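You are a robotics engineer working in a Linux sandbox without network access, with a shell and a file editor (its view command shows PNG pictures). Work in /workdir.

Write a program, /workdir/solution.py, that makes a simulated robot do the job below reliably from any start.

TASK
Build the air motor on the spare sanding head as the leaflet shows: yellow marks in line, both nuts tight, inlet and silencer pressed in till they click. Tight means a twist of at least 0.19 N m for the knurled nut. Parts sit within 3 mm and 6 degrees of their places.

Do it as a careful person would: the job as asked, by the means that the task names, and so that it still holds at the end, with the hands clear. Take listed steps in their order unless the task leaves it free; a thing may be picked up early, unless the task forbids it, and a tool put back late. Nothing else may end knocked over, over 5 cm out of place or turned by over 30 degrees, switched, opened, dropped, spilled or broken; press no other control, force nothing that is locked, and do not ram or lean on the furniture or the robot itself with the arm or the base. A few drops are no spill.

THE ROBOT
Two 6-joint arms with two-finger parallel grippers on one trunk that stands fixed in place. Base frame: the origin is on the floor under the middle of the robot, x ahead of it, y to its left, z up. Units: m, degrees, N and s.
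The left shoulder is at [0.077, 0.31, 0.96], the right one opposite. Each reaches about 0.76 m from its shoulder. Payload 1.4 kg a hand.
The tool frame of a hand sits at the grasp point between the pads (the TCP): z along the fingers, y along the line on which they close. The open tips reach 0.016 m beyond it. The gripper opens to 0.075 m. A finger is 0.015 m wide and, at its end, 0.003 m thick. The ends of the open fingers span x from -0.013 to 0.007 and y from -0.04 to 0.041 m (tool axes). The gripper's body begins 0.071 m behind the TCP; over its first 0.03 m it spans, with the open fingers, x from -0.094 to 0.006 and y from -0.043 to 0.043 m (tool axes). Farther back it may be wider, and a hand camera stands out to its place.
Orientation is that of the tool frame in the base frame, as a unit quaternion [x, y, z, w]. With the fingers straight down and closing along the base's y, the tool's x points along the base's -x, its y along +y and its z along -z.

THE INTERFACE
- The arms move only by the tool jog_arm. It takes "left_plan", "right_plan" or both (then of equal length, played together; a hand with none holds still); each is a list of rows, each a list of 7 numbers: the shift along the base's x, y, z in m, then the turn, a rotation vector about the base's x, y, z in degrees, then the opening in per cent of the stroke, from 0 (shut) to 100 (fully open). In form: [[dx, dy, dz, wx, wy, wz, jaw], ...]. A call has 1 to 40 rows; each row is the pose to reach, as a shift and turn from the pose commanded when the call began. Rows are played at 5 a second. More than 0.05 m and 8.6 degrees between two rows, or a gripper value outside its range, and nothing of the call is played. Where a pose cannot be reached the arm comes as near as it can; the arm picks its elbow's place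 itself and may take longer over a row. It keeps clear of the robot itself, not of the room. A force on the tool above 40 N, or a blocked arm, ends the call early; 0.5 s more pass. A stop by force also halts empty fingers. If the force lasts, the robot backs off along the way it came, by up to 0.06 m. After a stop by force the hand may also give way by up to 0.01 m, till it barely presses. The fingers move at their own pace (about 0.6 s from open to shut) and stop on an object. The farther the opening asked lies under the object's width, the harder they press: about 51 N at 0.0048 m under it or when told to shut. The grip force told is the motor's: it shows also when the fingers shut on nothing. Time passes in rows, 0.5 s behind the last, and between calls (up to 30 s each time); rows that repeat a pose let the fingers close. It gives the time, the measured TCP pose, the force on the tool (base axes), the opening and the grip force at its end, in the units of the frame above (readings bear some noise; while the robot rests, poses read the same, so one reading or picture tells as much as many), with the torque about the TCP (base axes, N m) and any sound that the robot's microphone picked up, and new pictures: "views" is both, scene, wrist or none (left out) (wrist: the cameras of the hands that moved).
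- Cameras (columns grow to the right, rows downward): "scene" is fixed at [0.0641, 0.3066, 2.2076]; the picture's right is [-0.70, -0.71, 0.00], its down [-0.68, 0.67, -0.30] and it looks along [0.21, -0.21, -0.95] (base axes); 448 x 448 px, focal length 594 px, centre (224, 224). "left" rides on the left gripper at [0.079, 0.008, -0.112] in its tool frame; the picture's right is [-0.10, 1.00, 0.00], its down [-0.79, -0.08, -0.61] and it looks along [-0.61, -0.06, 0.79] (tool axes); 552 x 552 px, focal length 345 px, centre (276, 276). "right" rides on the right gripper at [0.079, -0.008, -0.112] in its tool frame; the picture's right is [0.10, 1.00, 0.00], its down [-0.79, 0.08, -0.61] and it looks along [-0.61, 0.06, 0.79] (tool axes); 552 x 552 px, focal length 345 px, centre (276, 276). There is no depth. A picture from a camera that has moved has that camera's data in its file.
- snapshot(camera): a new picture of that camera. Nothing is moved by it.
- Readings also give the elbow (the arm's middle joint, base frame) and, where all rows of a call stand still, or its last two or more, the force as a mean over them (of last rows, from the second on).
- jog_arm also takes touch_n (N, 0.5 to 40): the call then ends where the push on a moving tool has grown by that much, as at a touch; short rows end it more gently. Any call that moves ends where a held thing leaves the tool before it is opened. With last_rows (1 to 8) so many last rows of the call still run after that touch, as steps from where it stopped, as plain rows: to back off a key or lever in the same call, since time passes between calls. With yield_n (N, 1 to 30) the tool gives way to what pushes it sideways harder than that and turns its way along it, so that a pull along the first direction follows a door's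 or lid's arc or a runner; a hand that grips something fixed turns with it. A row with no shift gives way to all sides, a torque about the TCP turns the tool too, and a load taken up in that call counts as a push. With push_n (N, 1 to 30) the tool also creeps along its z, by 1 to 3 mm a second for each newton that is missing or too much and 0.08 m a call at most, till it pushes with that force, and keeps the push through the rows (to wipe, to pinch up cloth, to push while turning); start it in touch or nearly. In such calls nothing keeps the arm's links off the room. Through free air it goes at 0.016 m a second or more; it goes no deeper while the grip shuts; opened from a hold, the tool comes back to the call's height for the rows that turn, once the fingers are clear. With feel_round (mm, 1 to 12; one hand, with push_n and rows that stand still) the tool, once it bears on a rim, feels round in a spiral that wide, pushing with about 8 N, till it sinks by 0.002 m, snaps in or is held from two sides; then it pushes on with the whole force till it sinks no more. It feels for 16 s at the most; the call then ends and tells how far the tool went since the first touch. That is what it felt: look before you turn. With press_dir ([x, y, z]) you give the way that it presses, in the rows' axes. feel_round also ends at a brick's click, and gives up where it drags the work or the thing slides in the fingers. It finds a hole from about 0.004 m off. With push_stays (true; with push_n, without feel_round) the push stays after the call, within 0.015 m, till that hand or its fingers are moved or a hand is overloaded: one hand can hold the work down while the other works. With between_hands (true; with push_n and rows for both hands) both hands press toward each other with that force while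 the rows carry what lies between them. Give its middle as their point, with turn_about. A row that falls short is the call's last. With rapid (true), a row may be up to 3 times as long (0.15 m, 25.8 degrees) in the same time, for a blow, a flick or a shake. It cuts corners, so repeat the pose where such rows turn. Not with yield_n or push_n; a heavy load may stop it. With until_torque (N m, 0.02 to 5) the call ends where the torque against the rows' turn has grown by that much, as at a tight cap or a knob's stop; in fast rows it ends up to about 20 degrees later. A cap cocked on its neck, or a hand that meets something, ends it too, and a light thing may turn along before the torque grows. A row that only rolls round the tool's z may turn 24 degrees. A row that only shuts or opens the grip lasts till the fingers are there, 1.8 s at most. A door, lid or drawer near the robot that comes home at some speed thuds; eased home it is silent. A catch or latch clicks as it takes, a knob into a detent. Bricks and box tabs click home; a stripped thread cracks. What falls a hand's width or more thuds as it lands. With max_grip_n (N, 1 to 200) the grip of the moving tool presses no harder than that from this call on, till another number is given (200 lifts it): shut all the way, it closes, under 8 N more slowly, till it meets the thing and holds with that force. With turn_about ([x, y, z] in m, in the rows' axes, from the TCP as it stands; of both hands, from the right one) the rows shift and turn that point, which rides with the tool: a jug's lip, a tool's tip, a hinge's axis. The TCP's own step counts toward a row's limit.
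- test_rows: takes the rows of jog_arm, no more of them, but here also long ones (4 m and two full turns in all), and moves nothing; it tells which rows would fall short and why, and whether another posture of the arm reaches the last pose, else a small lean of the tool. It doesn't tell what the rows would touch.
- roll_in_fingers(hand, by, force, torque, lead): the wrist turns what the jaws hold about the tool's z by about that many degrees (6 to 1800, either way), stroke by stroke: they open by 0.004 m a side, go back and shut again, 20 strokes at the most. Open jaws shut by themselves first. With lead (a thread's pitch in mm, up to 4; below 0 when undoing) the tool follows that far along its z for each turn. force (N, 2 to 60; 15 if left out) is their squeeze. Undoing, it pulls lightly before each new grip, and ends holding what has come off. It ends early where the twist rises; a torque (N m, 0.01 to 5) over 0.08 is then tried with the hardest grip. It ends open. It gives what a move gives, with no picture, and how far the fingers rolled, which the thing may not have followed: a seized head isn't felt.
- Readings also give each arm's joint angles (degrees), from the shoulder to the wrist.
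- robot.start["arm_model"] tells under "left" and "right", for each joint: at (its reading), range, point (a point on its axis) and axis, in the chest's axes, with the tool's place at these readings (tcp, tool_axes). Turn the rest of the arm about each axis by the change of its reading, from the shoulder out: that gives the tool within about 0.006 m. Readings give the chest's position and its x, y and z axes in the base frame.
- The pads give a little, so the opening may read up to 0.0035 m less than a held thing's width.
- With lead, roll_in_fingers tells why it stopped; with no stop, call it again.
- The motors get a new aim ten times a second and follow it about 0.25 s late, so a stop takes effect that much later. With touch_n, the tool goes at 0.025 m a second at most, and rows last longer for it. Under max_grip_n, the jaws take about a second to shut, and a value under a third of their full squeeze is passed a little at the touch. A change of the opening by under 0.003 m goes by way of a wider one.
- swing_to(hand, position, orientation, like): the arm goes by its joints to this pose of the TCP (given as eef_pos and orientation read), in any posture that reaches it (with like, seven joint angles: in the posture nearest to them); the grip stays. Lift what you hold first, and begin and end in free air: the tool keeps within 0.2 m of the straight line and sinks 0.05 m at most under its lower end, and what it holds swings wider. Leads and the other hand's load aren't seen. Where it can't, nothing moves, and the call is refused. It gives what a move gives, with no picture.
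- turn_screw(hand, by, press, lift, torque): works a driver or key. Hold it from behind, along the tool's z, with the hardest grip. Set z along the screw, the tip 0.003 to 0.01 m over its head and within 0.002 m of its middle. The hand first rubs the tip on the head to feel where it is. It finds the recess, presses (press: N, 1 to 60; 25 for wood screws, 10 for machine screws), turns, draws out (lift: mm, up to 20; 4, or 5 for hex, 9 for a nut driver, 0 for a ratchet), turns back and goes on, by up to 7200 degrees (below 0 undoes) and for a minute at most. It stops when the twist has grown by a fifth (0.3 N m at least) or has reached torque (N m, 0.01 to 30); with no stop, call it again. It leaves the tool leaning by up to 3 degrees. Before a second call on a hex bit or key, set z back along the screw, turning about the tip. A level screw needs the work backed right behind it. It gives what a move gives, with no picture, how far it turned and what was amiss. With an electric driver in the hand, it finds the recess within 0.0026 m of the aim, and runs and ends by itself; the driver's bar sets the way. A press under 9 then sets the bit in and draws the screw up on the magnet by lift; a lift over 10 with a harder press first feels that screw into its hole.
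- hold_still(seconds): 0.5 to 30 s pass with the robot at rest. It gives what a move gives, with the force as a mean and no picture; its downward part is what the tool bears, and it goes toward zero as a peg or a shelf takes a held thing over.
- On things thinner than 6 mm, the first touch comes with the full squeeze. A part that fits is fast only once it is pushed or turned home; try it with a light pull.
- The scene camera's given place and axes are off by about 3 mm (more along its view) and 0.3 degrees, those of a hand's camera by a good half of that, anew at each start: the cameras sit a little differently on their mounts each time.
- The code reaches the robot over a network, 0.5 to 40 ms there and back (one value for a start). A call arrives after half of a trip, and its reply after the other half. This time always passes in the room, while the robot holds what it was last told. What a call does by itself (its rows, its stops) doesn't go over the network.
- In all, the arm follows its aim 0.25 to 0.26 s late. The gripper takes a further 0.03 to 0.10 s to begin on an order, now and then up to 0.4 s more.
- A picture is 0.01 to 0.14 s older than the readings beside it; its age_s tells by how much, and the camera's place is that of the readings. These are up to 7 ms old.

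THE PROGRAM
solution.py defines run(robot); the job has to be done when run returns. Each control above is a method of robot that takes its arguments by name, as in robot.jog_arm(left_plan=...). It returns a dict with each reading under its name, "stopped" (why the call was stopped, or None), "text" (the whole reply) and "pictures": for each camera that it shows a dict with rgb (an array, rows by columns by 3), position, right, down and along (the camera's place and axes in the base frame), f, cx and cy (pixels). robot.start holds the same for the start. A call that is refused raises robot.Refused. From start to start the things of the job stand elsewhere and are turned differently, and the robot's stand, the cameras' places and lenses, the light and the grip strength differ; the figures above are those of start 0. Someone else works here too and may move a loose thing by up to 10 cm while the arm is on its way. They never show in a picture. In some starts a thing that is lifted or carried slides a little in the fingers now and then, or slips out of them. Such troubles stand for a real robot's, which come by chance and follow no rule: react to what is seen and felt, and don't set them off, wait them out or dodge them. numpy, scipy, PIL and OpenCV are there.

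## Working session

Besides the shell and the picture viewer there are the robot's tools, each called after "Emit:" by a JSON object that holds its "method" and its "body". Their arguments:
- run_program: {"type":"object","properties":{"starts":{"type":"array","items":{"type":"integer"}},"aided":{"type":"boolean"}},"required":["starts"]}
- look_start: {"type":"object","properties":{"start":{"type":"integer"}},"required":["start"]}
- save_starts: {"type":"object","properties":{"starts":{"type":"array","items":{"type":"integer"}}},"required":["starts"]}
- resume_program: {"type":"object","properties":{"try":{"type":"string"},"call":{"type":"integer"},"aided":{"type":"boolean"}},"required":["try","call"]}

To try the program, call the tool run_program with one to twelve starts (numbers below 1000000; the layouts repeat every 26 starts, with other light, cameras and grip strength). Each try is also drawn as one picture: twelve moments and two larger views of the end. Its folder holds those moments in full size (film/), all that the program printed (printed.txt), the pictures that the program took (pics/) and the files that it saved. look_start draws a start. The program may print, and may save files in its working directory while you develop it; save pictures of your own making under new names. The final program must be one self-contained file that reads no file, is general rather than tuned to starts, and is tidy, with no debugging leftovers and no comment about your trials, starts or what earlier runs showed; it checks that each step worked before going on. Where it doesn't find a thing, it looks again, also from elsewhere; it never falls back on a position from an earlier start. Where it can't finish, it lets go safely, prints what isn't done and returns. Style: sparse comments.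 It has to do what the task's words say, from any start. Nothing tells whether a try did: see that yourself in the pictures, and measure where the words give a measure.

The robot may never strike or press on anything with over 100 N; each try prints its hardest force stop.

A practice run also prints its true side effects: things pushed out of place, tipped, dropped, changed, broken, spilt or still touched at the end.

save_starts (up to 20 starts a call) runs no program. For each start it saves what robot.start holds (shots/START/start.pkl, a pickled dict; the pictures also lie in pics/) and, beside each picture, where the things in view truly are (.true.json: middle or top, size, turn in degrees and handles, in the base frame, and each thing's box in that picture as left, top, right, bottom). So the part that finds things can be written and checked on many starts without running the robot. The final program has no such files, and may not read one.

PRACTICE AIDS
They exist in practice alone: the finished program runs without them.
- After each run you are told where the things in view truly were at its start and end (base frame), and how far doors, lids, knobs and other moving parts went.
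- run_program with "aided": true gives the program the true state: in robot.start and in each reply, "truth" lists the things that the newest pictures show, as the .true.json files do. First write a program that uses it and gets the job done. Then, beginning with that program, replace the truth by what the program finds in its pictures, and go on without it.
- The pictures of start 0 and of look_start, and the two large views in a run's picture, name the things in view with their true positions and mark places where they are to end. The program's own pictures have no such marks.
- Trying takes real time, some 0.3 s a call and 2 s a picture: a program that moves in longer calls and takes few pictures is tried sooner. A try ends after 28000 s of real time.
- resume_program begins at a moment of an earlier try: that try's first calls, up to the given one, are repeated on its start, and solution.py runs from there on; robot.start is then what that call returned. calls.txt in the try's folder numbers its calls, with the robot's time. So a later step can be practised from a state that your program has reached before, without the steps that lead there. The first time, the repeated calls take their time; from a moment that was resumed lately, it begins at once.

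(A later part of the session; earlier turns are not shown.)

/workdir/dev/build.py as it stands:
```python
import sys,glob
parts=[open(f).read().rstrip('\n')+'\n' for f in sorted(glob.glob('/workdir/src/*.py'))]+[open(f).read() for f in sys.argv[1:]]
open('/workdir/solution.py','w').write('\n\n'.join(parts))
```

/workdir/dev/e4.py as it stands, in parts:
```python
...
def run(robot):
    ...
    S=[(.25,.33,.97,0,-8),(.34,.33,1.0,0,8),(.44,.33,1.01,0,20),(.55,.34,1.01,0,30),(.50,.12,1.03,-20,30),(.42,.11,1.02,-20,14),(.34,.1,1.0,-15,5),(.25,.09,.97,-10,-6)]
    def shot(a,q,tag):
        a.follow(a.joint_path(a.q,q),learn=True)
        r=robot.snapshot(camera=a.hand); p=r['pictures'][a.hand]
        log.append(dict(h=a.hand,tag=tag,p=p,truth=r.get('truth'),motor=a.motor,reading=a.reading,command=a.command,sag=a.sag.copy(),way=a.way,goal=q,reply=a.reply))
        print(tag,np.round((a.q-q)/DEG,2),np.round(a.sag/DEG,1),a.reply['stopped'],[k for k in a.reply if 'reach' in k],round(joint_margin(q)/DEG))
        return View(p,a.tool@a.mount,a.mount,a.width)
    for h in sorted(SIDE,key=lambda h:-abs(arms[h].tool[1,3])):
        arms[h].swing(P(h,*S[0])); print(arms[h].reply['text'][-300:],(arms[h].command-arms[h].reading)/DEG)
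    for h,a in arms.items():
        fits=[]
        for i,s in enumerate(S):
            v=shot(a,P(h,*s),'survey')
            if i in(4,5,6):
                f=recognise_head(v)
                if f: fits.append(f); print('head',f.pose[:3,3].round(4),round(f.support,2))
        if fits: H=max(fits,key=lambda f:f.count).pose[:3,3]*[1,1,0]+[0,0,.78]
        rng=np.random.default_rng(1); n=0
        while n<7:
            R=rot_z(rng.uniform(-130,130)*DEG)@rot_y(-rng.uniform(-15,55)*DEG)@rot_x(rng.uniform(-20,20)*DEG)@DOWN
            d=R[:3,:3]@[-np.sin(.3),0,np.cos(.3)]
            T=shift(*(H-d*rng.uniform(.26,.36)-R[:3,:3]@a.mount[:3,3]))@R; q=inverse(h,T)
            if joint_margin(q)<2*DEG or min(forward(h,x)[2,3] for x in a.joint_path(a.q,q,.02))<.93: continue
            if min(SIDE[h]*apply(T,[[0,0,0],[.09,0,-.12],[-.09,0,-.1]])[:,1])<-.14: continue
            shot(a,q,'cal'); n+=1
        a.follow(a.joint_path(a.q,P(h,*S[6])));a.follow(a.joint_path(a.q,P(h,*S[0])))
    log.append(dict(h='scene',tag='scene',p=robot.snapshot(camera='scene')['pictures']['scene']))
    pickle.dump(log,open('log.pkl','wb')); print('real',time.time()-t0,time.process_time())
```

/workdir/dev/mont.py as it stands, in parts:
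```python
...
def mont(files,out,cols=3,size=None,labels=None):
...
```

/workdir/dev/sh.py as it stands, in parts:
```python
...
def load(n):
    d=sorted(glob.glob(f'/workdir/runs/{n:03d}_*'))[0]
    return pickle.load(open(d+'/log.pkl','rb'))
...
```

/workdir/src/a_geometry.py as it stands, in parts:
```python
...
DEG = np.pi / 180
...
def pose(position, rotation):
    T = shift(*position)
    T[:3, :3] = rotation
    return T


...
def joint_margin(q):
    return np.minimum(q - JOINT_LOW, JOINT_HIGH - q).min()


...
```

View /workdir/start0/pics/000_scene.png

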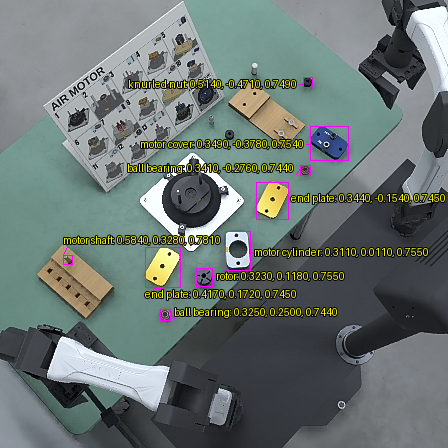

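```bash
cd /workdir && ls runs runs/010_start4 runs/010_start4/pics | head -80; cat runs/010_start4/printed.txt | cut -c1-200 | head -50; cat dev/mont.py; nproc; free -m; df -h /workdir | tail -1
```

```text
runs:
002_start1
004_start0
005_start18
006_start0
006_start26
007_start0
007_start26
008_start0
008_start26
009_start26
010_start4

runs/010_start4:
calls.txt
film
film.png
log.pkl
pics
printed.txt
solution.py

runs/010_start4/pics:
000_left.json
000_left.png
000_right.json
000_right.png
000_scene.json
000_scene.png
004_left.json
004_left.png
006_left.json
006_left.png
009_left.json
009_left.png
011_left.json
011_left.png
013_left.json
013_left.png
016_left.json
016_left.png
018_left.json
018_left.png
020_left.json
020_left.png
023_left.json
023_left.png
025_left.json
025_left.png
028_left.json
028_left.png
030_left.json
030_left.png
033_left.json
033_left.png
035_left.json
035_left.png
038_left.json
038_left.png
043_right.json
043_right.png
045_right.json
045_right.png
047_right.json
047_right.png
050_right.json
050_right.png
052_right.json
052_right.png
054_right.json
054_right.png
057_right.json
057_right.png
059_right.json
059_right.png
061_right.json
061_right.png
064_right.json
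064_right.png
066_right.json
e: [3.1, -0.2, 0.6]
right_ft_torque: [0.03, 0.05, 0.01]
right_width: 0.075
right_finger_force: 0.0
right_joint angles: [-6.8, 0.7, 0.0, 108.4, 76.5, 91.0, -9.4]
right_elbow: [0.0811, -0.3029, 1.2229]
chest position: [-0.0, 0.0001, 0.96]
chest axes: [[1.0, 0.0, 0.0], [0.0, 1.0, 0.0], [0.0, 0.0, 1.0]] [ 0.14763269 -1.24873615  0.95386058 -1.36219838 -0.91503167 -2.80126728]
e: [3.4, -0.7, 1.0]
right_ft_torque: [0.03, 0.04, 0.03]
right_width: 0.075
right_finger_force: 0.1
right_joint angles: [-6.7, 0.6, 0.0, 108.4, 75.9, 91.3, -7.3]
right_elbow: [0.0811, -0.3029, 1.2229]
chest position: [-0.0, 0.0001, 0.96]
chest axes: [[1.0, 0.0, 0.0], [0.0, 1.0, 0.0], [0.0, 0.0, 1.0]] [ 0.09240974 -1.04285648  0.75486115 -1.86881751 -0.85261242 -1.20718907]
survey [-0.2  -0.15 -0.19  0.01  0.08  0.05] [ 0.  0.  0. -0.  0.  0.] None [] 4
survey [ 0.01  0.51 -0.09 -0.02 -0.1   0.21] [ 0.  -0.3  0.   0.   0.1  0. ] None [] 10
survey [ 0.05 -0.04  0.37 -0.15 -0.07 -0.03] [ 0.  -0.2 -0.1  0.1  0.1  0. ] None [] 18
survey [ 0.03 -0.21  0.12  0.16 -0.14  0.32] [ 0.  -0.1 -0.2  0.   0.1  0. ] None [] 23
survey [-0.34 -0.32  0.97 -0.34 -0.07  0.1 ] [ 0.2 -0.1 -0.2  0.   0.1 -0.1] None [] 20
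survey [ 0.15 -0.23 -0.24  0.09  0.21  0.11] [ 0.1 -0.1 -0.1 -0.   0.1 -0.1] None [] 3
head [0.5137 0.0206 0.7323] 0.88
survey [ 0.08  0.34 -0.28  0.67 -0.23 -0.33] [ 0.1 -0.3  0.1 -0.   0.1  0.1] None [] 3
head [0.5185 0.0262 0.7309] 0.85
survey [ 0.13 -0.1  -0.    0.05  0.05 -0.32] [ 0.  -0.3  0.1 -0.1  0.1  0.2] None [] 4
cal [-0.1  -0.34  0.54 -0.12  0.04  0.53] [ 0.  -0.1 -0.2 -0.   0.  -0. ] None [] 19
cal [ 0.07 -0.47  0.44 -0.28 -0.03 -0.37] [-0.   0.1 -0.4  0.1  0.1  0.1] None [] 8
cal [-0.16  0.34  0.04 -0.14 -0.3  -0.05] [-0.  -0.  -0.4  0.1  0.1  0.2] None [] 6
cal [ 0.1   0.32 -0.25 -0.14  0.13  0.25] [-0.  -0.2 -0.4  0.2 -0.   0. ] None [] 15
cal [-0.07  0.27 -0.29  0.28  0.02  0.44] [-0.  -0.3 -0.3  0.1 -0.  -0.2] None [] 31
cal [-0.01 -0.45  0.06 -0.05 -0.16 -0.56] [-0.  -0.1 -0.3  0.1  0.1  0.1] None [] 21
cal [ 0.24 -0.21 -0.19  0.1   0.56  0.58] [-0.2 -0.1 -0.3  0.  -0.2 -0.2] None [] 13
survey [ 0.06 -0.46  0.08 -0.2  -0.3  -0.26] [0.  0.  0.  0.  0.  0.1] None [] 4
survey [-0.01  0.62 -0.07 -0.01  0.31 -0.1 ] [ 0.  -0.3  0.   0.  -0.2  0.1] None [] 10
survey [-0.1  -0.21  0.67 -0.18  0.2  -0.08] [ 0.  -0.2 -0.3  0.1 -0.2  0.1] None [] 18
survey [ 0.07 -0.29  0.24 -0.24  0.25 -0.26] [ 0.  -0.1 -0.4  0.2 -0.2  0.1] None [] 23
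survey [ 0.24  0.47 -0.15  0.48 -0.14  0.  ] [-0.1 -0.1 -0.4  0.2 -0.1  0.1] None [] 20
head [0.5111 0.0013 0.7413] 0.91
survey [-0.09  0.12  0.35 -0.15 -0.45 -0.  ] [-0.1 -0.1 -0.4  0.3 -0.1  0.1] None [] 3
head [ 0.5103 -0.01    0.7374] 0.9
survey [-0.06  0.14 -0.18  0.68  0.35  0.23] [-0.1 -0.1 -0.3  0.3 -0.1  0. ] None [] 3
head [ 0.5137 -0.0174  0.7302] 0.61
survey [-0.07 -0.11 -0.11  0.15  0.25 -0.08] [-0.  -0.1 -0.3  0.2 -0.2  0.1] None [] 4
cal [ 0.01 -0.23  0.21 -0.05 -0.5   0.16] [-0.   0.  -0.4  0.2  0.  -0. ] None [] 17
cal [-0.01  0.   -0.66  0.81  0.3  -0.11] [-0.   0.  -0.  -0.2 -0.1  0. ] None [] 34
cal [ 0.05  0.14 -0.03 -0.32 -0.18 -0.2 ] [-0.1 -0.  -0.  -0.  -0.   0.1] None [] 3
cal [-0.01  0.32 -0.57  0.6  -0.28  0.33] [-0.1 -0.  -0.  -0.  -0.  -0. ] None [] 3
cal [-0.02  0.19  0.29 -0.18  0.27 -0.29] [-0.1 -0.1 -0.2  0.1 -0.2  0.1] None [] 21
cal [-0.17 -0.29  0.33 -0.2  -0.09  0.19] [ 0.   0.  -0.3  0.2 -0.1  0. ] None [] 6
import sys,cv2,numpy as np
def mont(files,out,cols=3,size=None,labels=None):
    ims=[]
    for i,f in enumerate(files):
        im=cv2.imread(f) if isinstance(f,str) else f.copy()
        if size: im=cv2.resize(im,(size,size),interpolation=cv2.INTER_AREA if size<im.shape[0] else cv2.INTER_CUBIC)
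        t=labels[i] if labels else (f[-28:] if isinstance(f,str) else '')
        cv2.putText(im,t,(3,12),0,0.42,(0,255,255),1)
        ims.append(im)
    while len(ims)%cols: ims.append(np.zeros_like(ims[0]))
    cv2.imwrite(out,np.vstack([np.hstack(ims[i:i+cols]) for i in range(0,len(ims),cols)]))
if __name__=='__main__':
    mont(sys.argv[4:],sys.argv[1],int(sys.argv[2]),int(sys.argv[3]))
2
               total        used        free      shared  buff/cache   available
Mem:            3984         224        3846          13          74        3759
Swap:              0           0           0
/dev/vda        252G  1.8G   80G   3% /
```

```bash
cd /workdir && python3 - <<'E'
import sys; sys.path.insert(0,'dev')
from lib import *
log=pickle.load(open('runs/010_start4/log.pkl','rb'))
ims=[np.ascontiguousarray(e['p']['rgb'][::-1,::-1,::-1]) for e in log if e['tag']=='survey']
mont(ims,'view/a.png',4,400)
print(log[0]['truth'])
E
cat runs/010_start4/calls.txt | head -20; tail -3 runs/010_start4/calls.txt
```

```text
[{'name': 'ball bearing', 'centre': [0.377, 0.055, 0.744], 'size': [0.026, 0.026, 0.008], 'yaw': -160.0, 'tilt': 0, 'foot_top_z': [0.74, 0.748]}, {'name': 'ball bearing', 'centre': [0.385, -0.131, 0.744], 'size': [0.026, 0.026, 0.008], 'yaw': -114.0, 'tilt': 0, 'foot_top_z': [0.74, 0.748]}, {'name': 'motor shaft', 'centre': [0.63, 0.247, 0.781], 'size': [0.01, 0.01, 0.07], 'yaw': -62.0, 'tilt': 0, 'foot_top_z': [0.746, 0.816]}, {'name': 'end plate', 'centre': [0.378, 0.269, 0.745], 'size': [0.094, 0.058, 0.01], 'yaw': 25.0, 'tilt': 0, 'foot_top_z': [0.74, 0.75]}, {'name': 'end plate', 'centre': [0.499, -0.216, 0.745], 'size': [0.094, 0.058, 0.01], 'yaw': -103.0, 'tilt': 0, 'foot_top_z': [0.74, 0.75]}, {'name': 'rotor', 'centre': [0.431, 0.172, 0.755], 'size':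 [0.04, 0.04, 0.03], 'yaw': -177.0, 'tilt': 0, 'foot_top_z': [0.74, 0.77]}, {'name': 'motor cylinder', 'centre': [0.555, 0.492, 0.755], 'size': [0.094, 0.058, 0.03], 'yaw': -172.0, 'tilt': 0, 'foot_top_z': [0.74, 0.77]}, {'name': 'vane', 'centre': [0.515, 0.242, 0.761], 'size': [0.011, 0.003, 0.03], 'yaw': -62.0, 'tilt': 0, 'foot_top_z': [0.746, 0.776]}, {'name': 'vane', 'centre': [0.544, 0.257, 0.761], 'size': [0.011, 0.003, 0.03], 'yaw': -62.0, 'tilt': 0, 'foot_top_z': [0.746, 0.776]}, {'name': 'vane', 'centre': [0.572, 0.272, 0.761], 'size': [0.011, 0.003, 0.03], 'yaw': -62.0, 'tilt': 0, 'foot_top_z': [0.746, 0.776]}, {'name': 'vane', 'centre': [0.6, 0.287, 0.761], 'size': [0.011, 0.003, 0.03], 'yaw': -62.0, 'tilt': 0, 'foot_top_z': [0.746, 0.776]}, {'name': 'vane', 'centre': [0.628, 0.302, 0.761], 'size': [0.011, 0.003, 0.03], 'yaw': -62.0, 'tilt': 0, 'foot_top_z': [0.746, 0.776]}, {'name': 'motor cover', 'centre': [0.395, -0.298, 0.754], 'size': [0.094, 0.058, 0.027], 'yaw': -180.0, 'tilt': 0, 'foot_top_z': [0.74, 0.767]}, {'name': 'knurled nut', 'centre': [0.372, -0.038, 0.749], 'size': [0.025, 0.025, 0.018], 'yaw': 4.0, 'tilt': 0, 'foot_top_z': [0.74, 0.758]}, {'name': 'knurled nut', 'centre': [0.742, -0.328, 0.749], 'size': [0.025, 0.025, 0.018], 'yaw': -135.0, 'tilt': 0, 'foot_top_z': [0.74, 0.758]}, {'name': 'air inlet', 'centre': [0.473, -0.206, 0.772], 'size': [0.015, 0.015, 0.044], 'yaw': 147.0, 'tilt': 0, 'foot_top_z': [0.75, 0.794]}]
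1 1.1 s swing_to
2 2.0 s swing_to
3 3.2 s jog_arm
4 3.2 s snapshot
5 4.7 s jog_arm
6 4.7 s snapshot
7 6.2 s jog_arm
8 6.2 s snapshot
9 8.0 s jog_arm
10 8.0 s snapshot
11 10.3 s jog_arm
12 10.3 s snapshot
13 12.0 s jog_arm
14 12.0 s snapshot
15 13.7 s jog_arm
16 13.7 s snapshot
17 15.3 s jog_arm
18 15.3 s snapshot
19 17.7 s jog_arm
20 17.7 s snapshot
65 79.8 s jog_arm
66 82.5 s jog_arm
67 82.5 s snapshot
```

View /workdir/view/a.png

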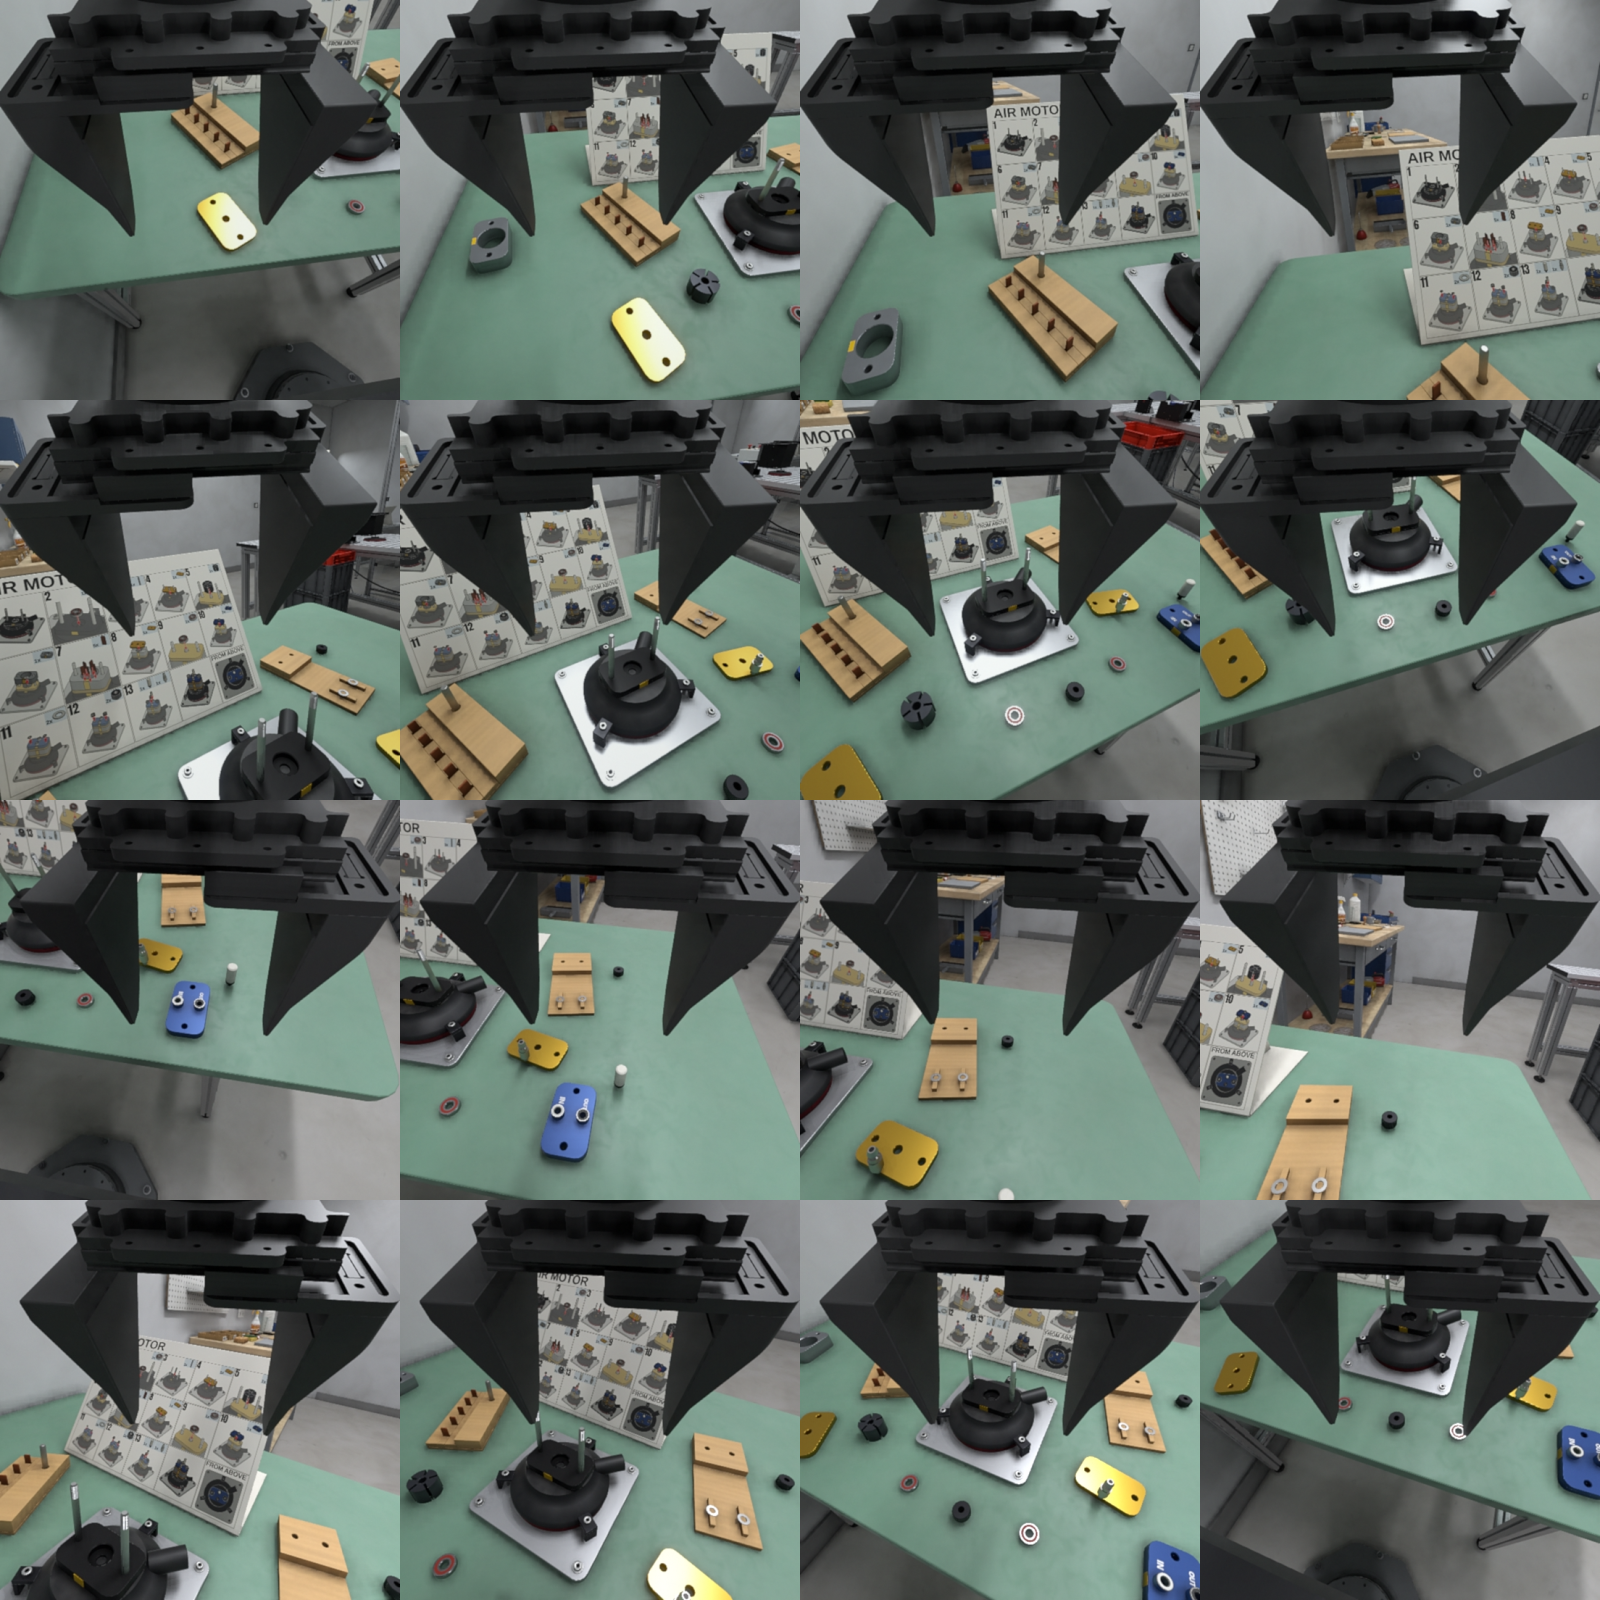

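```bash
cd /workdir && python3 - <<'E'
s=open('dev/e4.py').read()
s=s.replace("""        print(tag,np.round((a.q-q)/DEG,2),np.round(a.sag/DEG,1),a.reply['stopped'],[k for k in a.reply if 'reach' in k],round(joint_margin(q)/DEG))\n""","""        if np.abs(a.q-q).max()>2*DEG: print(tag,np.round((a.q-q)/DEG,2),a.reply['stopped'])\n""")
s=s.replace("; print(arms[h].reply['text'][-300:],(arms[h].command-arms[h].reading)/DEG)","")
s=s.replace("        fits=[]\n","        fits=[]; a.opening=0.002\n").replace("if i in(4,5,6):","if i in(4,5,6,7):").replace("; print('head',f.pose[:3,3].round(4),round(f.support,2))","")
s=s.replace("    for h,a in arms.items():\n","    H=np.array([.48,0,.78])\n    for h,a in arms.items():\n")
s=s.replace("key=lambda f:f.count)","key=lambda f:f.count*f.support**4)").replace("rng=np.random.default_rng(1); n=0","rng=np.random.default_rng(1); n=0; a.opening=.075")
s=s.replace("shot(a,q,'cal'); n+=1","shot(a,q,'cal'); n+=1; a.opening=[.075,.03,.055][n%3]")
open('dev/e4.py','w').write(s)
E
python3 dev/build.py dev/e4.py
```

```text
(no output)
```

Emit:
{"method": "run_program", "body": {"starts": [0,1,2,29,5,6,7,8,9,10,11,12], "aided": true}}

```text
start 0: the program ran to its end; ended at 84 s after 67 calls; force stops 0; side effects: none; picture: runs/011_start0/film.png
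truly, at the start (base frame, m): ball bearing middle [0.325, 0.25, 0.744], turned 60.0 degrees; ball bearing middle [0.341, -0.276, 0.744], turned 29.0 degrees; motor shaft middle [0.584, 0.328, 0.781], turned -85.0 degrees; end plate middle [0.417, 0.172, 0.745], turned -73.0 degrees; end plate middle [0.344, -0.154, 0.745], turned 108.0 degrees; rotor middle [0.323, 0.118, 0.755], turned 43.0 degrees; motor cylinder middle [0.311, 0.011, 0.755], turned 138.0 degrees; vane middle [0.476, 0.368, 0.761], turned -85.0 degrees; vane middle [0.508, 0.371, 0.761], turned -85.0 degrees; vane middle [0.54, 0.373, 0.761], turned -85.0 degrees; vane middle [0.572, 0.376, 0.761], turned -85.0 degrees; vane middle [0.603, 0.379, 0.761], turned -85.0 degrees; motor cover middle [0.349, -0.378, 0.754], turned -173.0 degrees; washer middle [0.456, -0.304, 0.757], turned -86.0 degrees; washer middle [0.459, -0.348, 0.757], turned -86.0 degrees; knurled nut middle [0.514, -0.471, 0.749], turned 106.0 degrees
truly, at the end (base frame, m): ball bearing middle [0.325, 0.25, 0.744], turned 60.0 degrees; ball bearing middle [0.341, -0.276, 0.744], turned 29.0 degrees; motor shaft middle [0.584, 0.328, 0.781], turned -85.0 degrees; end plate middle [0.417, 0.172, 0.745], turned -73.0 degrees; end plate middle [0.344, -0.154, 0.745], turned 108.0 degrees; rotor middle [0.323, 0.118, 0.755], turned 43.0 degrees; motor cylinder middle [0.311, 0.011, 0.755], turned 138.0 degrees; motor cover middle [0.349, -0.378, 0.754], turned -173.0 degrees; washer middle [0.456, -0.304, 0.757], turned -86.0 degrees; washer middle [0.459, -0.348, 0.757], turned -86.0 degrees; knurled nut middle [0.514, -0.471, 0.749], turned 106.0 degrees; knurled nut middle [0.554, -0.205, 0.749], turned 27.0 degrees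; air inlet middle [0.614, -0.196, 0.762], turned 46.0 degrees; silencer middle [0.64, -0.389, 0.764], turned -16.0 degrees; vane block middle [0.542, 0.352, 0.754], turned -85.0 degrees; parts board middle [0.526, -0.321, 0.75], turned -86.0 degrees
real 71.76083970069885 2.916901795

start 1: the program ran to its end; ended at 83 s after 67 calls; force stops 0; side effects: none; picture: runs/011_start1/film.png
truly, at the start (base frame, m): ball bearing middle [0.261, -0.044, 0.744], turned 109.0 degrees; ball bearing middle [0.389, -0.103, 0.744], turned -152.0 degrees; motor shaft middle [0.533, 0.367, 0.781], turned -98.0 degrees; end plate middle [0.319, 0.409, 0.745], turned 47.0 degrees; end plate middle [0.563, -0.413, 0.745], turned 178.0 degrees; rotor middle [0.67, 0.377, 0.755], turned -160.0 degrees; motor cylinder middle [0.398, 0.262, 0.755], turned 116.0 degrees; vane middle [0.437, 0.429, 0.761], turned -98.0 degrees; vane middle [0.468, 0.425, 0.761], turned -98.0 degrees; vane middle [0.5, 0.421, 0.761], turned -98.0 degrees; vane middle [0.532, 0.416, 0.761], turned -98.0 degrees; vane middle [0.563, 0.412, 0.761], turned -98.0 degrees; motor cover middle [0.309, -0.397, 0.754], turned 155.0 degrees; washer middle [0.417, -0.25, 0.757], turned -91.0 degrees; knurled nut middle [0.318, -0.21, 0.749], turned 152.0 degrees; knurled nut middle [0.534, 0.009, 0.759], turned -23.0 degrees
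truly, at the end (base frame, m): ball bearing middle [0.261, -0.044, 0.744], turned 109.0 degrees; ball bearing middle [0.389, -0.103, 0.744], turned -152.0 degrees; motor shaft middle [0.533, 0.367, 0.781], turned -98.0 degrees; end plate middle [0.563, -0.413, 0.745], turned 178.0 degrees; rotor middle [0.67, 0.377, 0.755], turned -160.0 degrees; motor cylinder middle [0.398, 0.262, 0.755], turned 116.0 degrees; motor cover middle [0.309, -0.397, 0.754], turned 155.0 degrees; washer middle [0.417, -0.25, 0.757], turned -91.0 degrees; washer middle [0.416, -0.294, 0.757], turned -91.0 degrees; knurled nut middle [0.318, -0.21, 0.749], turned 152.0 degrees; knurled nut middle [0.534, 0.009, 0.759], turned -23.0 degrees; air inlet middle [0.305, -0.069, 0.762], turned -46.0 degrees; silencer middle [0.551, -0.219, 0.764], turned -166.0 degrees; vane block middle [0.497, 0.399, 0.754], turned -98.0 degrees; parts board middle [0.485, -0.272, 0.75], turned -91.0 degrees
real 93.17691993713379 3.010196342

start 2: the program ran to its end; ended at 79 s after 67 calls; force stops 0; side effects: none; picture: runs/011_start2/film.png
truly, at the start (base frame, m): ball bearing middle [0.385, -0.175, 0.744], turned -49.0 degrees; ball bearing middle [0.419, -0.261, 0.744], turned 32.0 degrees; motor shaft middle [0.641, 0.231, 0.781], turned -84.0 degrees; end plate middle [0.45, 0.127, 0.745], turned 11.0 degrees; end plate middle [0.387, 0.003, 0.745], turned 102.0 degrees; rotor middle [0.554, 0.448, 0.755], turned 9.0 degrees; motor cylinder middle [0.443, 0.34, 0.755], turned 71.0 degrees; vane middle [0.533, 0.27, 0.761], turned -84.0 degrees; vane middle [0.565, 0.273, 0.761], turned -84.0 degrees; vane middle [0.597, 0.276, 0.761], turned -84.0 degrees;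 vane middle [0.629, 0.279, 0.761], turned -84.0 degrees; vane middle [0.66, 0.282, 0.761], turned -84.0 degrees; motor cover middle [0.622, -0.225, 0.754], turned 16.0 degrees; washer middle [0.462, -0.388, 0.757], turned -124.0 degrees; knurled nut middle [0.377, -0.324, 0.749], turned -121.0 degrees; knurled nut middle [0.508, -0.225, 0.749], turned -101.0 degrees
truly, at the end (base frame, m): ball bearing middle [0.385, -0.175, 0.744], turned -49.0 degrees; ball bearing middle [0.419, -0.261, 0.744], turned 32.0 degrees; motor shaft middle [0.641, 0.231, 0.781], turned -84.0 degrees; end plate middle [0.45, 0.127, 0.745], turned 11.0 degrees; end plate middle [0.387, 0.003, 0.745], turned 102.0 degrees; rotor middle [0.554, 0.448, 0.755], turned 9.0 degrees; motor cylinder middle [0.443, 0.34, 0.755], turned 71.0 degrees; vane middle [0.66, 0.282, 0.761], turned -84.0 degrees; motor cover middle [0.622, -0.225, 0.754], turned 16.0 degrees; washer middle [0.486, -0.352, 0.757], turned -124.0 degrees; washer middle [0.462, -0.388, 0.757], turned -124.0 degrees; knurled nut middle [0.377, -0.324, 0.749], turned -121.0 degrees; knurled nut middle [0.508, -0.225, 0.749], turned -101.0 degrees; air inlet middle [0.675, -0.093, 0.762], turned 104.0 degrees; silencer middle [0.559, -0.366, 0.764], turned -68.0 degrees; parts board middle [0.53, -0.408, 0.75], turned -124.0 degrees
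real 86.17779088020325 3.256027463

start 29: the program ran to its end; ended at 83 s after 67 calls; force stops 0; side effects: none; picture: runs/011_start29/film.png
truly, at the start (base frame, m): ball bearing middle [0.498, 0.162, 0.744], turned 65.0 degrees; ball bearing middle [0.556, -0.207, 0.744], turned -94.0 degrees; motor shaft middle [0.664, 0.241, 0.781], turned -82.0 degrees; end plate middle [0.405, 0.126, 0.745], turned -114.0 degrees; end plate middle [0.473, -0.215, 0.745], turned -91.0 degrees; rotor middle [0.573, 0.377, 0.755], turned -25.0 degrees; motor cylinder middle [0.593, 0.135, 0.755], turned 180.0 degrees; vane middle [0.554, 0.275, 0.761], turned -82.0 degrees; vane middle [0.585, 0.279, 0.761], turned -82.0 degrees; vane middle [0.617, 0.284, 0.761], turned -82.0 degrees; vane middle [0.649, 0.288, 0.761], turned -82.0 degrees; vane middle [0.68, 0.293, 0.761], turned -82.0 degrees; motor cover middle [0.348, -0.068, 0.754], turned -82.0 degrees; washer middle [0.507, -0.315, 0.757], turned -109.0 degrees; washer middle [0.492, -0.357, 0.757], turned -109.0 degrees; knurled nut middle [0.406, -0.387, 0.749], turned 95.0 degrees
truly, at the end (base frame, m): ball bearing middle [0.498, 0.162, 0.744], turned 65.0 degrees; ball bearing middle [0.556, -0.207, 0.744], turned -94.0 degrees; end plate middle [0.405, 0.126, 0.745], turned -114.0 degrees; end plate middle [0.473, -0.215, 0.745], turned -91.0 degrees; rotor middle [0.573, 0.377, 0.755], turned -25.0 degrees; motor cylinder middle [0.593, 0.135, 0.755], turned 180.0 degrees; motor cover middle [0.348, -0.068, 0.754], turned -82.0 degrees; washer middle [0.507, -0.315, 0.757], turned -109.0 degrees; washer middle [0.492, -0.357, 0.757], turned -109.0 degrees; knurled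 nut middle [0.406, -0.387, 0.749], turned 95.0 degrees; knurled nut middle [0.38, -0.177, 0.749], turned -142.0 degrees; air inlet middle [0.356, -0.356, 0.762], turned -98.0 degrees; silencer middle [0.571, -0.485, 0.764], turned -113.0 degrees; parts board middle [0.563, -0.359, 0.75], turned -109.0 degrees; vane block middle [0.62, 0.262, 0.754], turned -82.0 degrees
real 73.04169344902039 3.138996479

start 5: the program ran to its end; ended at 84 s after 67 calls; force stops 0; side effects: none; picture: runs/011_start5/film.png
truly, at the start (base frame, m): ball bearing middle [0.27, 0.006, 0.744], turned 43.0 degrees; ball bearing middle [0.277, -0.121, 0.744], turned 64.0 degrees; motor shaft middle [0.594, 0.179, 0.781], turned -93.0 degrees; end plate middle [0.351, 0.219, 0.745], turned -133.0 degrees; end plate middle [0.353, -0.304, 0.745], turned -120.0 degrees; rotor middle [0.416, 0.372, 0.755], turned -67.0 degrees; motor cylinder middle [0.41, 0.071, 0.755], turned 111.0 degrees; vane middle [0.492, 0.234, 0.761], turned -93.0 degrees; vane middle [0.524, 0.232, 0.761], turned -93.0 degrees; vane middle [0.556, 0.23, 0.761], turned -93.0 degrees; vane middle [0.588, 0.228, 0.761], turned -93.0 degrees; vane middle [0.62, 0.226, 0.761], turned -93.0 degrees; motor cover middle [0.461, -0.296, 0.754], turned -88.0 degrees; washer middle [0.327, -0.49, 0.757], turned -66.0 degrees; washer middle [0.344, -0.53, 0.757], turned -66.0 degrees; knurled nut middle [0.555, -0.264, 0.749], turned -111.0 degrees
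truly, at the end (base frame, m): ball bearing middle [0.27, 0.006, 0.744], turned 43.0 degrees; ball bearing middle [0.277, -0.121, 0.744], turned 64.0 degrees; motor shaft middle [0.594, 0.179, 0.781], turned -93.0 degrees; end plate middle [0.351, 0.219, 0.745], turned -133.0 degrees; end plate middle [0.353, -0.304, 0.745], turned -120.0 degrees; motor cylinder middle [0.41, 0.071, 0.755], turned 111.0 degrees; motor cover middle [0.461, -0.296, 0.754], turned -88.0 degrees; washer middle [0.327, -0.49, 0.757], turned -66.0 degrees; washer middle [0.344, -0.53, 0.757], turned -66.0 degrees; knurled nut middle [0.555, -0.264, 0.749], turned -111.0 degrees; knurled nut middle [0.553, -0.42, 0.749], turned -114.0 degrees; air inlet middle [0.528, -0.329, 0.762], turned 146.0 degrees; silencer middle [0.276, -0.371, 0.764], turned -70.0 degrees; parts board middle [0.398, -0.482, 0.75], turned -66.0 degrees; vane block middle [0.555, 0.208, 0.754], turned -93.0 degrees
real 94.37791156768799 3.037195043

start 6: the program ran to its end; ended at 85 s after 67 calls; force stops 0; side effects: none; picture: runs/011_start6/film.png
truly, at the start (base frame, m): ball bearing middle [0.245, -0.081, 0.744], turned -16.0 degrees; ball bearing middle [0.469, -0.496, 0.744], turned -75.0 degrees; motor shaft middle [0.558, 0.256, 0.781], turned -92.0 degrees; end plate middle [0.363, 0.116, 0.745], turned 69.0 degrees; end plate middle [0.414, -0.249, 0.745], turned -103.0 degrees; rotor middle [0.367, 0.264, 0.755], turned -164.0 degrees; motor cylinder middle [0.502, 0.163, 0.755], turned -140.0 degrees; vane middle [0.455, 0.309, 0.761], turned -92.0 degrees; vane middle [0.487, 0.307, 0.761], turned -92.0 degrees; vane middle [0.519, 0.306, 0.761], turned -92.0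 degrees; vane middle [0.551, 0.305, 0.761], turned -92.0 degrees; vane middle [0.583, 0.304, 0.761], turned -92.0 degrees; motor cover middle [0.539, -0.217, 0.754], turned 110.0 degrees; washer middle [0.303, -0.393, 0.757], turned -81.0 degrees; washer middle [0.309, -0.437, 0.757], turned -81.0 degrees; knurled nut middle [0.242, -0.184, 0.749], turned 7.0 degrees
truly, at the end (base frame, m): ball bearing middle [0.245, -0.081, 0.744], turned -16.0 degrees; ball bearing middle [0.469, -0.496, 0.744], turned -75.0 degrees; end plate middle [0.363, 0.116, 0.745], turned 69.0 degrees; end plate middle [0.414, -0.249, 0.745], turned -103.0 degrees; rotor middle [0.367, 0.264, 0.755], turned -164.0 degrees; motor cylinder middle [0.502, 0.163, 0.755], turned -140.0 degrees; motor cover middle [0.539, -0.217, 0.754], turned 110.0 degrees; washer middle [0.303, -0.393, 0.757], turned -81.0 degrees; washer middle [0.309, -0.437, 0.757], turned -81.0 degrees; knurled nut middle [0.242, -0.184, 0.749], turned 7.0 degrees; knurled nut middle [0.391, -0.194, 0.751], turned -155.0 degrees; air inlet middle [0.316, -0.276, 0.762], turned 101.0 degrees; silencer middle [0.595, -0.418, 0.764], turned 93.0 degrees; parts board middle [0.373, -0.405, 0.75], turned -81.0 degrees; vane block middle [0.519, 0.284, 0.754], turned -92.0 degrees
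real 69.37814784049988 2.901972169

start 7: the program ran to its end; ended at 87 s after 67 calls; force stops 0; side effects: none; picture: runs/011_start7/film.png
truly, at the start (base frame, m): ball bearing middle [0.334, 0.119, 0.744], turned -31.0 degrees; ball bearing middle [0.317, 0.04, 0.744], turned 115.0 degrees; motor shaft middle [0.579, 0.318, 0.781], turned -85.0 degrees; end plate middle [0.559, 0.23, 0.745], turned -176.0 degrees; end plate middle [0.371, -0.186, 0.745], turned -158.0 degrees; rotor middle [0.364, 0.372, 0.755], turned -138.0 degrees; motor cylinder middle [0.461, 0.457, 0.755], turned 18.0 degrees; vane middle [0.471, 0.358, 0.761], turned -85.0 degrees; vane middle [0.503, 0.36, 0.761], turned -85.0 degrees; vane middle [0.535, 0.363, 0.761], turned -85.0 degrees; vane middle [0.567, 0.366, 0.761], turned -85.0 degrees; vane middle [0.599, 0.369, 0.761], turned -85.0 degrees; motor cover middle [0.641, -0.206, 0.754], turned 42.0 degrees; washer middle [0.405, -0.369, 0.757], turned -82.0 degrees; washer middle [0.411, -0.413, 0.757], turned -82.0 degrees; knurled nut middle [0.314, -0.099, 0.749], turned 63.0 degrees
truly, at the end (base frame, m): ball bearing middle [0.334, 0.119, 0.744], turned -31.0 degrees; ball bearing middle [0.317, 0.04, 0.744], turned 115.0 degrees; end plate middle [0.559, 0.23, 0.745], turned -176.0 degrees; end plate middle [0.371, -0.186, 0.745], turned -158.0 degrees; rotor middle [0.364, 0.372, 0.755], turned -138.0 degrees; motor cylinder middle [0.461, 0.457, 0.755], turned 18.0 degrees; motor cover middle [0.641, -0.206, 0.754], turned 42.0 degrees; washer middle [0.405, -0.369, 0.757], turned -82.0 degrees; washer middle [0.411, -0.413, 0.757], turned -82.0 degrees; knurled nut middle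 [0.314, -0.099, 0.749], turned 63.0 degrees; knurled nut middle [0.616, -0.373, 0.749], turned 60.0 degrees; air inlet middle [0.394, -0.294, 0.762], turned -108.0 degrees; silencer middle [0.453, -0.198, 0.764], turned 164.0 degrees; parts board middle [0.476, -0.382, 0.75], turned -82.0 degrees; vane block middle [0.537, 0.341, 0.754], turned -85.0 degrees
real 71.85986328125 2.956617203

start 8: the program ran to its end; ended at 87 s after 67 calls; force stops 0; side effects: none; picture: runs/011_start8/film.png
truly, at the start (base frame, m): ball bearing middle [0.217, 0.299, 0.744], turned 158.0 degrees; ball bearing middle [0.27, -0.452, 0.744], turned 34.0 degrees; motor shaft middle [0.45, 0.328, 0.781], turned -89.0 degrees; end plate middle [0.214, 0.019, 0.745], turned -174.0 degrees; end plate middle [0.288, -0.172, 0.745], turned -98.0 degrees; rotor middle [0.519, 0.471, 0.755], turned -76.0 degrees; motor cylinder middle [0.412, 0.177, 0.755], turned -163.0 degrees; vane middle [0.345, 0.375, 0.761], turned -89.0 degrees; vane middle [0.377, 0.376, 0.761], turned -89.0 degrees; vane middle [0.409, 0.376, 0.761], turned -89.0 degrees; vane middle [0.441, 0.377, 0.761], turned -89.0 degrees; vane middle [0.473, 0.377, 0.761], turned -89.0 degrees; motor cover middle [0.467, -0.209, 0.754], turned 28.0 degrees; washer middle [0.351, -0.31, 0.757], turned -87.0 degrees; washer middle [0.354, -0.354, 0.757], turned -87.0 degrees; knurled nut middle [0.241, -0.087, 0.749], turned 87.0 degrees
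truly, at the end (base frame, m): ball bearing middle [0.217, 0.299, 0.744], turned 158.0 degrees; ball bearing middle [0.27, -0.452, 0.744], turned 34.0 degrees; end plate middle [0.214, 0.019, 0.745], turned -174.0 degrees; end plate middle [0.288, -0.172, 0.745], turned -98.0 degrees; rotor middle [0.519, 0.471, 0.755], turned -76.0 degrees; motor cylinder middle [0.412, 0.177, 0.755], turned -163.0 degrees; vane middle [0.345, 0.375, 0.761], turned -89.0 degrees; vane middle [0.377, 0.376, 0.761], turned -89.0 degrees; motor cover middle [0.467, -0.209, 0.754], turned 28.0 degrees; washer middle [0.351, -0.31, 0.757], turned -87.0 degrees; washer middle [0.354, -0.354, 0.757], turned -87.0 degrees; knurled nut middle [0.241, -0.087, 0.749], turned 87.0 degrees; knurled nut middle [0.593, -0.291, 0.749], turned 88.0 degrees; air inlet middle [0.292, -0.34, 0.762], turned 176.0 degrees; silencer middle [0.54, -0.296, 0.764], turned -13.0 degrees; vane block middle [0.409, 0.354, 0.754], turned -89.0 degrees
real 103.80980277061462 3.230171483

start 9: the program ran to its end; ended at 88 s after 67 calls; force stops 0; side effects: none; picture: runs/011_start9/film.png
truly, at the start (base frame, m): ball bearing middle [0.342, 0.112, 0.744], turned 59.0 degrees; ball bearing middle [0.355, -0.185, 0.744], turned -125.0 degrees; motor shaft middle [0.696, 0.252, 0.781], turned -91.0 degrees; end plate middle [0.379, 0.292, 0.745], turned 63.0 degrees; end plate middle [0.312, 0.01, 0.745], turned -103.0 degrees; rotor middle [0.586, 0.182, 0.755], turned 23.0 degrees; motor cylinder middle [0.483, 0.193, 0.755], turned -84.0 degrees; vane middle [0.593, 0.303, 0.761], turned -91.0 degrees; vane middle [0.625, 0.302, 0.761], turned -91.0 degrees; vane middle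 [0.657, 0.301, 0.761], turned -91.0 degrees; vane middle [0.689, 0.301, 0.761], turned -91.0 degrees; vane middle [0.721, 0.3, 0.761], turned -91.0 degrees; motor cover middle [0.541, -0.463, 0.754], turned -20.0 degrees; washer middle [0.48, -0.335, 0.757], turned -86.0 degrees; knurled nut middle [0.306, -0.349, 0.749], turned -19.0 degrees; knurled nut middle [0.375, -0.12, 0.749], turned 93.0 degrees
truly, at the end (base frame, m): ball bearing middle [0.342, 0.112, 0.744], turned 59.0 degrees; ball bearing middle [0.355, -0.185, 0.744], turned -125.0 degrees; motor shaft middle [0.696, 0.252, 0.781], turned -91.0 degrees; end plate middle [0.379, 0.292, 0.745], turned 63.0 degrees; end plate middle [0.312, 0.01, 0.745], turned -103.0 degrees; rotor middle [0.586, 0.182, 0.755], turned 23.0 degrees; motor cylinder middle [0.483, 0.193, 0.755], turned -84.0 degrees; vane middle [0.657, 0.301, 0.761], turned -91.0 degrees; vane middle [0.689, 0.301, 0.761], turned -91.0 degrees; vane middle [0.721, 0.3, 0.761], turned -91.0 degrees; motor cover middle [0.541, -0.463, 0.754], turned -20.0 degrees; washer middle [0.477, -0.291, 0.757], turned -86.0 degrees; washer middle [0.48, -0.335, 0.757], turned -86.0 degrees; knurled nut middle [0.306, -0.349, 0.749], turned -19.0 degrees; knurled nut middle [0.375, -0.12, 0.749], turned 93.0 degrees; air inlet middle [0.685, -0.328, 0.762], turned 83.0 degrees
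real 94.33024001121521 3.294873795

start 10: the program ran to its end; ended at 88 s after 67 calls; force stops 0; side effects: none; picture: runs/011_start10/film.png
truly, at the start (base frame, m): ball bearing middle [0.567, 0.043, 0.744], turned -44.0 degrees; ball bearing middle [0.351, 0.23, 0.744], turned -4.0 degrees; motor shaft middle [0.501, 0.348, 0.781], turned -78.0 degrees; end plate middle [0.264, 0.094, 0.745], turned 91.0 degrees; end plate middle [0.544, -0.127, 0.745], turned -67.0 degrees; rotor middle [0.308, 0.385, 0.755], turned 91.0 degrees; motor cylinder middle [0.479, 0.217, 0.755], turned -21.0 degrees; vane middle [0.389, 0.374, 0.761], turned -78.0 degrees; vane middle [0.42, 0.381, 0.761], turned -78.0 degrees; vane middle [0.451, 0.388, 0.761], turned -78.0 degrees; vane middle [0.483, 0.394, 0.761], turned -78.0 degrees; vane middle [0.514, 0.401, 0.761], turned -78.0 degrees; motor cover middle [0.296, -0.276, 0.754], turned 14.0 degrees; washer middle [0.492, -0.306, 0.757], turned -69.0 degrees; washer middle [0.508, -0.347, 0.757], turned -69.0 degrees; knurled nut middle [0.284, 0.01, 0.749], turned -103.0 degrees
truly, at the end (base frame, m): ball bearing middle [0.567, 0.043, 0.744], turned -44.0 degrees; ball bearing middle [0.351, 0.23, 0.744], turned -4.0 degrees; motor shaft middle [0.501, 0.348, 0.781], turned -78.0 degrees; end plate middle [0.264, 0.094, 0.745], turned 91.0 degrees; end plate middle [0.544, -0.127, 0.745], turned -67.0 degrees; rotor middle [0.308, 0.385, 0.755], turned 91.0 degrees; motor cylinder middle [0.479, 0.217, 0.755], turned -21.0 degrees; motor cover middle [0.296, -0.276, 0.754], turned 14.0 degrees; washer middle [0.492, -0.306, 0.757], turned -69.0 degrees; washer middle [0.508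, -0.347, 0.757], turned -69.0 degrees; knurled nut middle [0.284, 0.01, 0.749], turned -103.0 degrees; knurled nut middle [0.445, -0.095, 0.749], turned -61.0 degrees; air inlet middle [0.281, -0.125, 0.762], turned -149.0 degrees; silencer middle [0.32, -0.087, 0.764], turned 26.0 degrees; vane block middle [0.456, 0.366, 0.754], turned -78.0 degrees; parts board middle [0.563, -0.302, 0.75], turned -69.0 degrees
real 94.02765583992004 3.290251567

start 11: the program ran to its end; ended at 88 s after 67 calls; force stops 0; side effects: none; picture: runs/011_start11/film.png
truly, at the start (base frame, m): ball bearing middle [0.429, 0.056, 0.744], turned -130.0 degrees; ball bearing middle [0.251, -0.243, 0.744], turned 41.0 degrees; motor shaft middle [0.473, 0.178, 0.781], turned -92.0 degrees; end plate middle [0.23, 0.011, 0.745], turned -68.0 degrees; end plate middle [0.245, -0.431, 0.745], turned -50.0 degrees; rotor middle [0.564, 0.322, 0.755], turned 162.0 degrees; motor cylinder middle [0.268, 0.284, 0.755], turned 174.0 degrees; vane middle [0.371, 0.23, 0.761], turned -92.0 degrees; vane middle [0.403, 0.229, 0.761], turned -92.0 degrees; vane middle [0.435, 0.228, 0.761], turned -92.0 degrees; vane middle [0.467, 0.227, 0.761], turned -92.0 degrees; vane middle [0.499, 0.226, 0.761], turned -92.0 degrees; motor cover middle [0.368, -0.303, 0.754], turned 150.0 degrees; washer middle [0.371, -0.435, 0.757], turned -92.0 degrees; washer middle [0.37, -0.479, 0.757], turned -92.0 degrees; knurled nut middle [0.47, -0.269, 0.749], turned -115.0 degrees
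truly, at the end (base frame, m): ball bearing middle [0.429, 0.056, 0.744], turned -130.0 degrees; ball bearing middle [0.251, -0.243, 0.744], turned 41.0 degrees; motor shaft middle [0.473, 0.178, 0.781], turned -92.0 degrees; end plate middle [0.23, 0.011, 0.745], turned -68.0 degrees; end plate middle [0.245, -0.431, 0.745], turned -50.0 degrees; rotor middle [0.564, 0.322, 0.755], turned 162.0 degrees; motor cylinder middle [0.268, 0.284, 0.755], turned 174.0 degrees; motor cover middle [0.368, -0.303, 0.754], turned 150.0 degrees; washer middle [0.371, -0.435, 0.757], turned -92.0 degrees; washer middle [0.37, -0.479, 0.757], turned -92.0 degrees; knurled nut middle [0.47, -0.269, 0.749], turned -115.0 degrees; knurled nut middle [0.214, -0.148, 0.749], turned 96.0 degrees; air inlet middle [0.575, -0.448, 0.762], turned 136.0 degrees; silencer middle [0.501, -0.15, 0.764], turned 94.0 degrees; vane block middle [0.434, 0.207, 0.754], turned -92.0 degrees; parts board middle [0.439, -0.459, 0.75], turned -92.0 degrees
real 100.55747079849243 3.25816494

start 12: the program ran to its end; ended at 87 s after 67 calls; force stops 0; side effects: none; picture: runs/011_start12/film.png
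truly, at the start (base frame, m): ball bearing middle [0.292, 0.223, 0.744], turned 38.0 degrees; ball bearing middle [0.231, -0.137, 0.744], turned 124.0 degrees; motor shaft middle [0.469, 0.212, 0.781], turned -97.0 degrees; end plate middle [0.387, 0.113, 0.745], turned 159.0 degrees; end plate middle [0.36, -0.581, 0.745], turned -174.0 degrees; rotor middle [0.527, -0.092, 0.755], turned 170.0 degrees; motor cylinder middle [0.223, 0.053, 0.755], turned 127.0 degrees; vane middle [0.371, 0.273, 0.761], turned -97.0 degrees; vane middle [0.403, 0.269, 0.761], turned -97.0 degrees; vane middle [0.435, 0.265, 0.761], turned -97.0 degrees; vane middle [0.467, 0.262, 0.761], turned -97.0 degrees; vane middle [0.499, 0.258, 0.761], turned -97.0 degrees; motor cover middle [0.377, -0.263, 0.754], turned 54.0 degrees; washer middle [0.272, -0.439, 0.757], turned -91.0 degrees; washer middle [0.271, -0.483, 0.757], turned -91.0 degrees; knurled nut middle [0.537, -0.23, 0.749], turned 94.0 degrees
truly, at the end (base frame, m): ball bearing middle [0.292, 0.223, 0.744], turned 38.0 degrees; ball bearing middle [0.231, -0.137, 0.744], turned 124.0 degrees; end plate middle [0.387, 0.113, 0.745], turned 159.0 degrees; end plate middle [0.36, -0.581, 0.745], turned -174.0 degrees; rotor middle [0.527, -0.092, 0.755], turned 170.0 degrees; motor cylinder middle [0.223, 0.053, 0.755], turned 127.0 degrees; motor cover middle [0.377, -0.263, 0.754], turned 54.0 degrees; washer middle [0.272, -0.439, 0.757], turned -91.0 degrees; washer middle [0.271, -0.483, 0.757], turned -91.0 degrees; knurled nut middle [0.537, -0.23, 0.749], turned 94.0 degrees; knurled nut middle [0.284, -0.315, 0.749], turned 20.0 degrees; air inlet middle [0.525, -0.144, 0.762], turned -16.0 degrees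; silencer middle [0.416, -0.586, 0.764], turned -139.0 degrees; parts board middle [0.339, -0.463, 0.75], turned -91.0 degrees; vane block middle [0.432, 0.243, 0.754], turned -97.0 degrees
real 103.34572315216064 3.23920236
```

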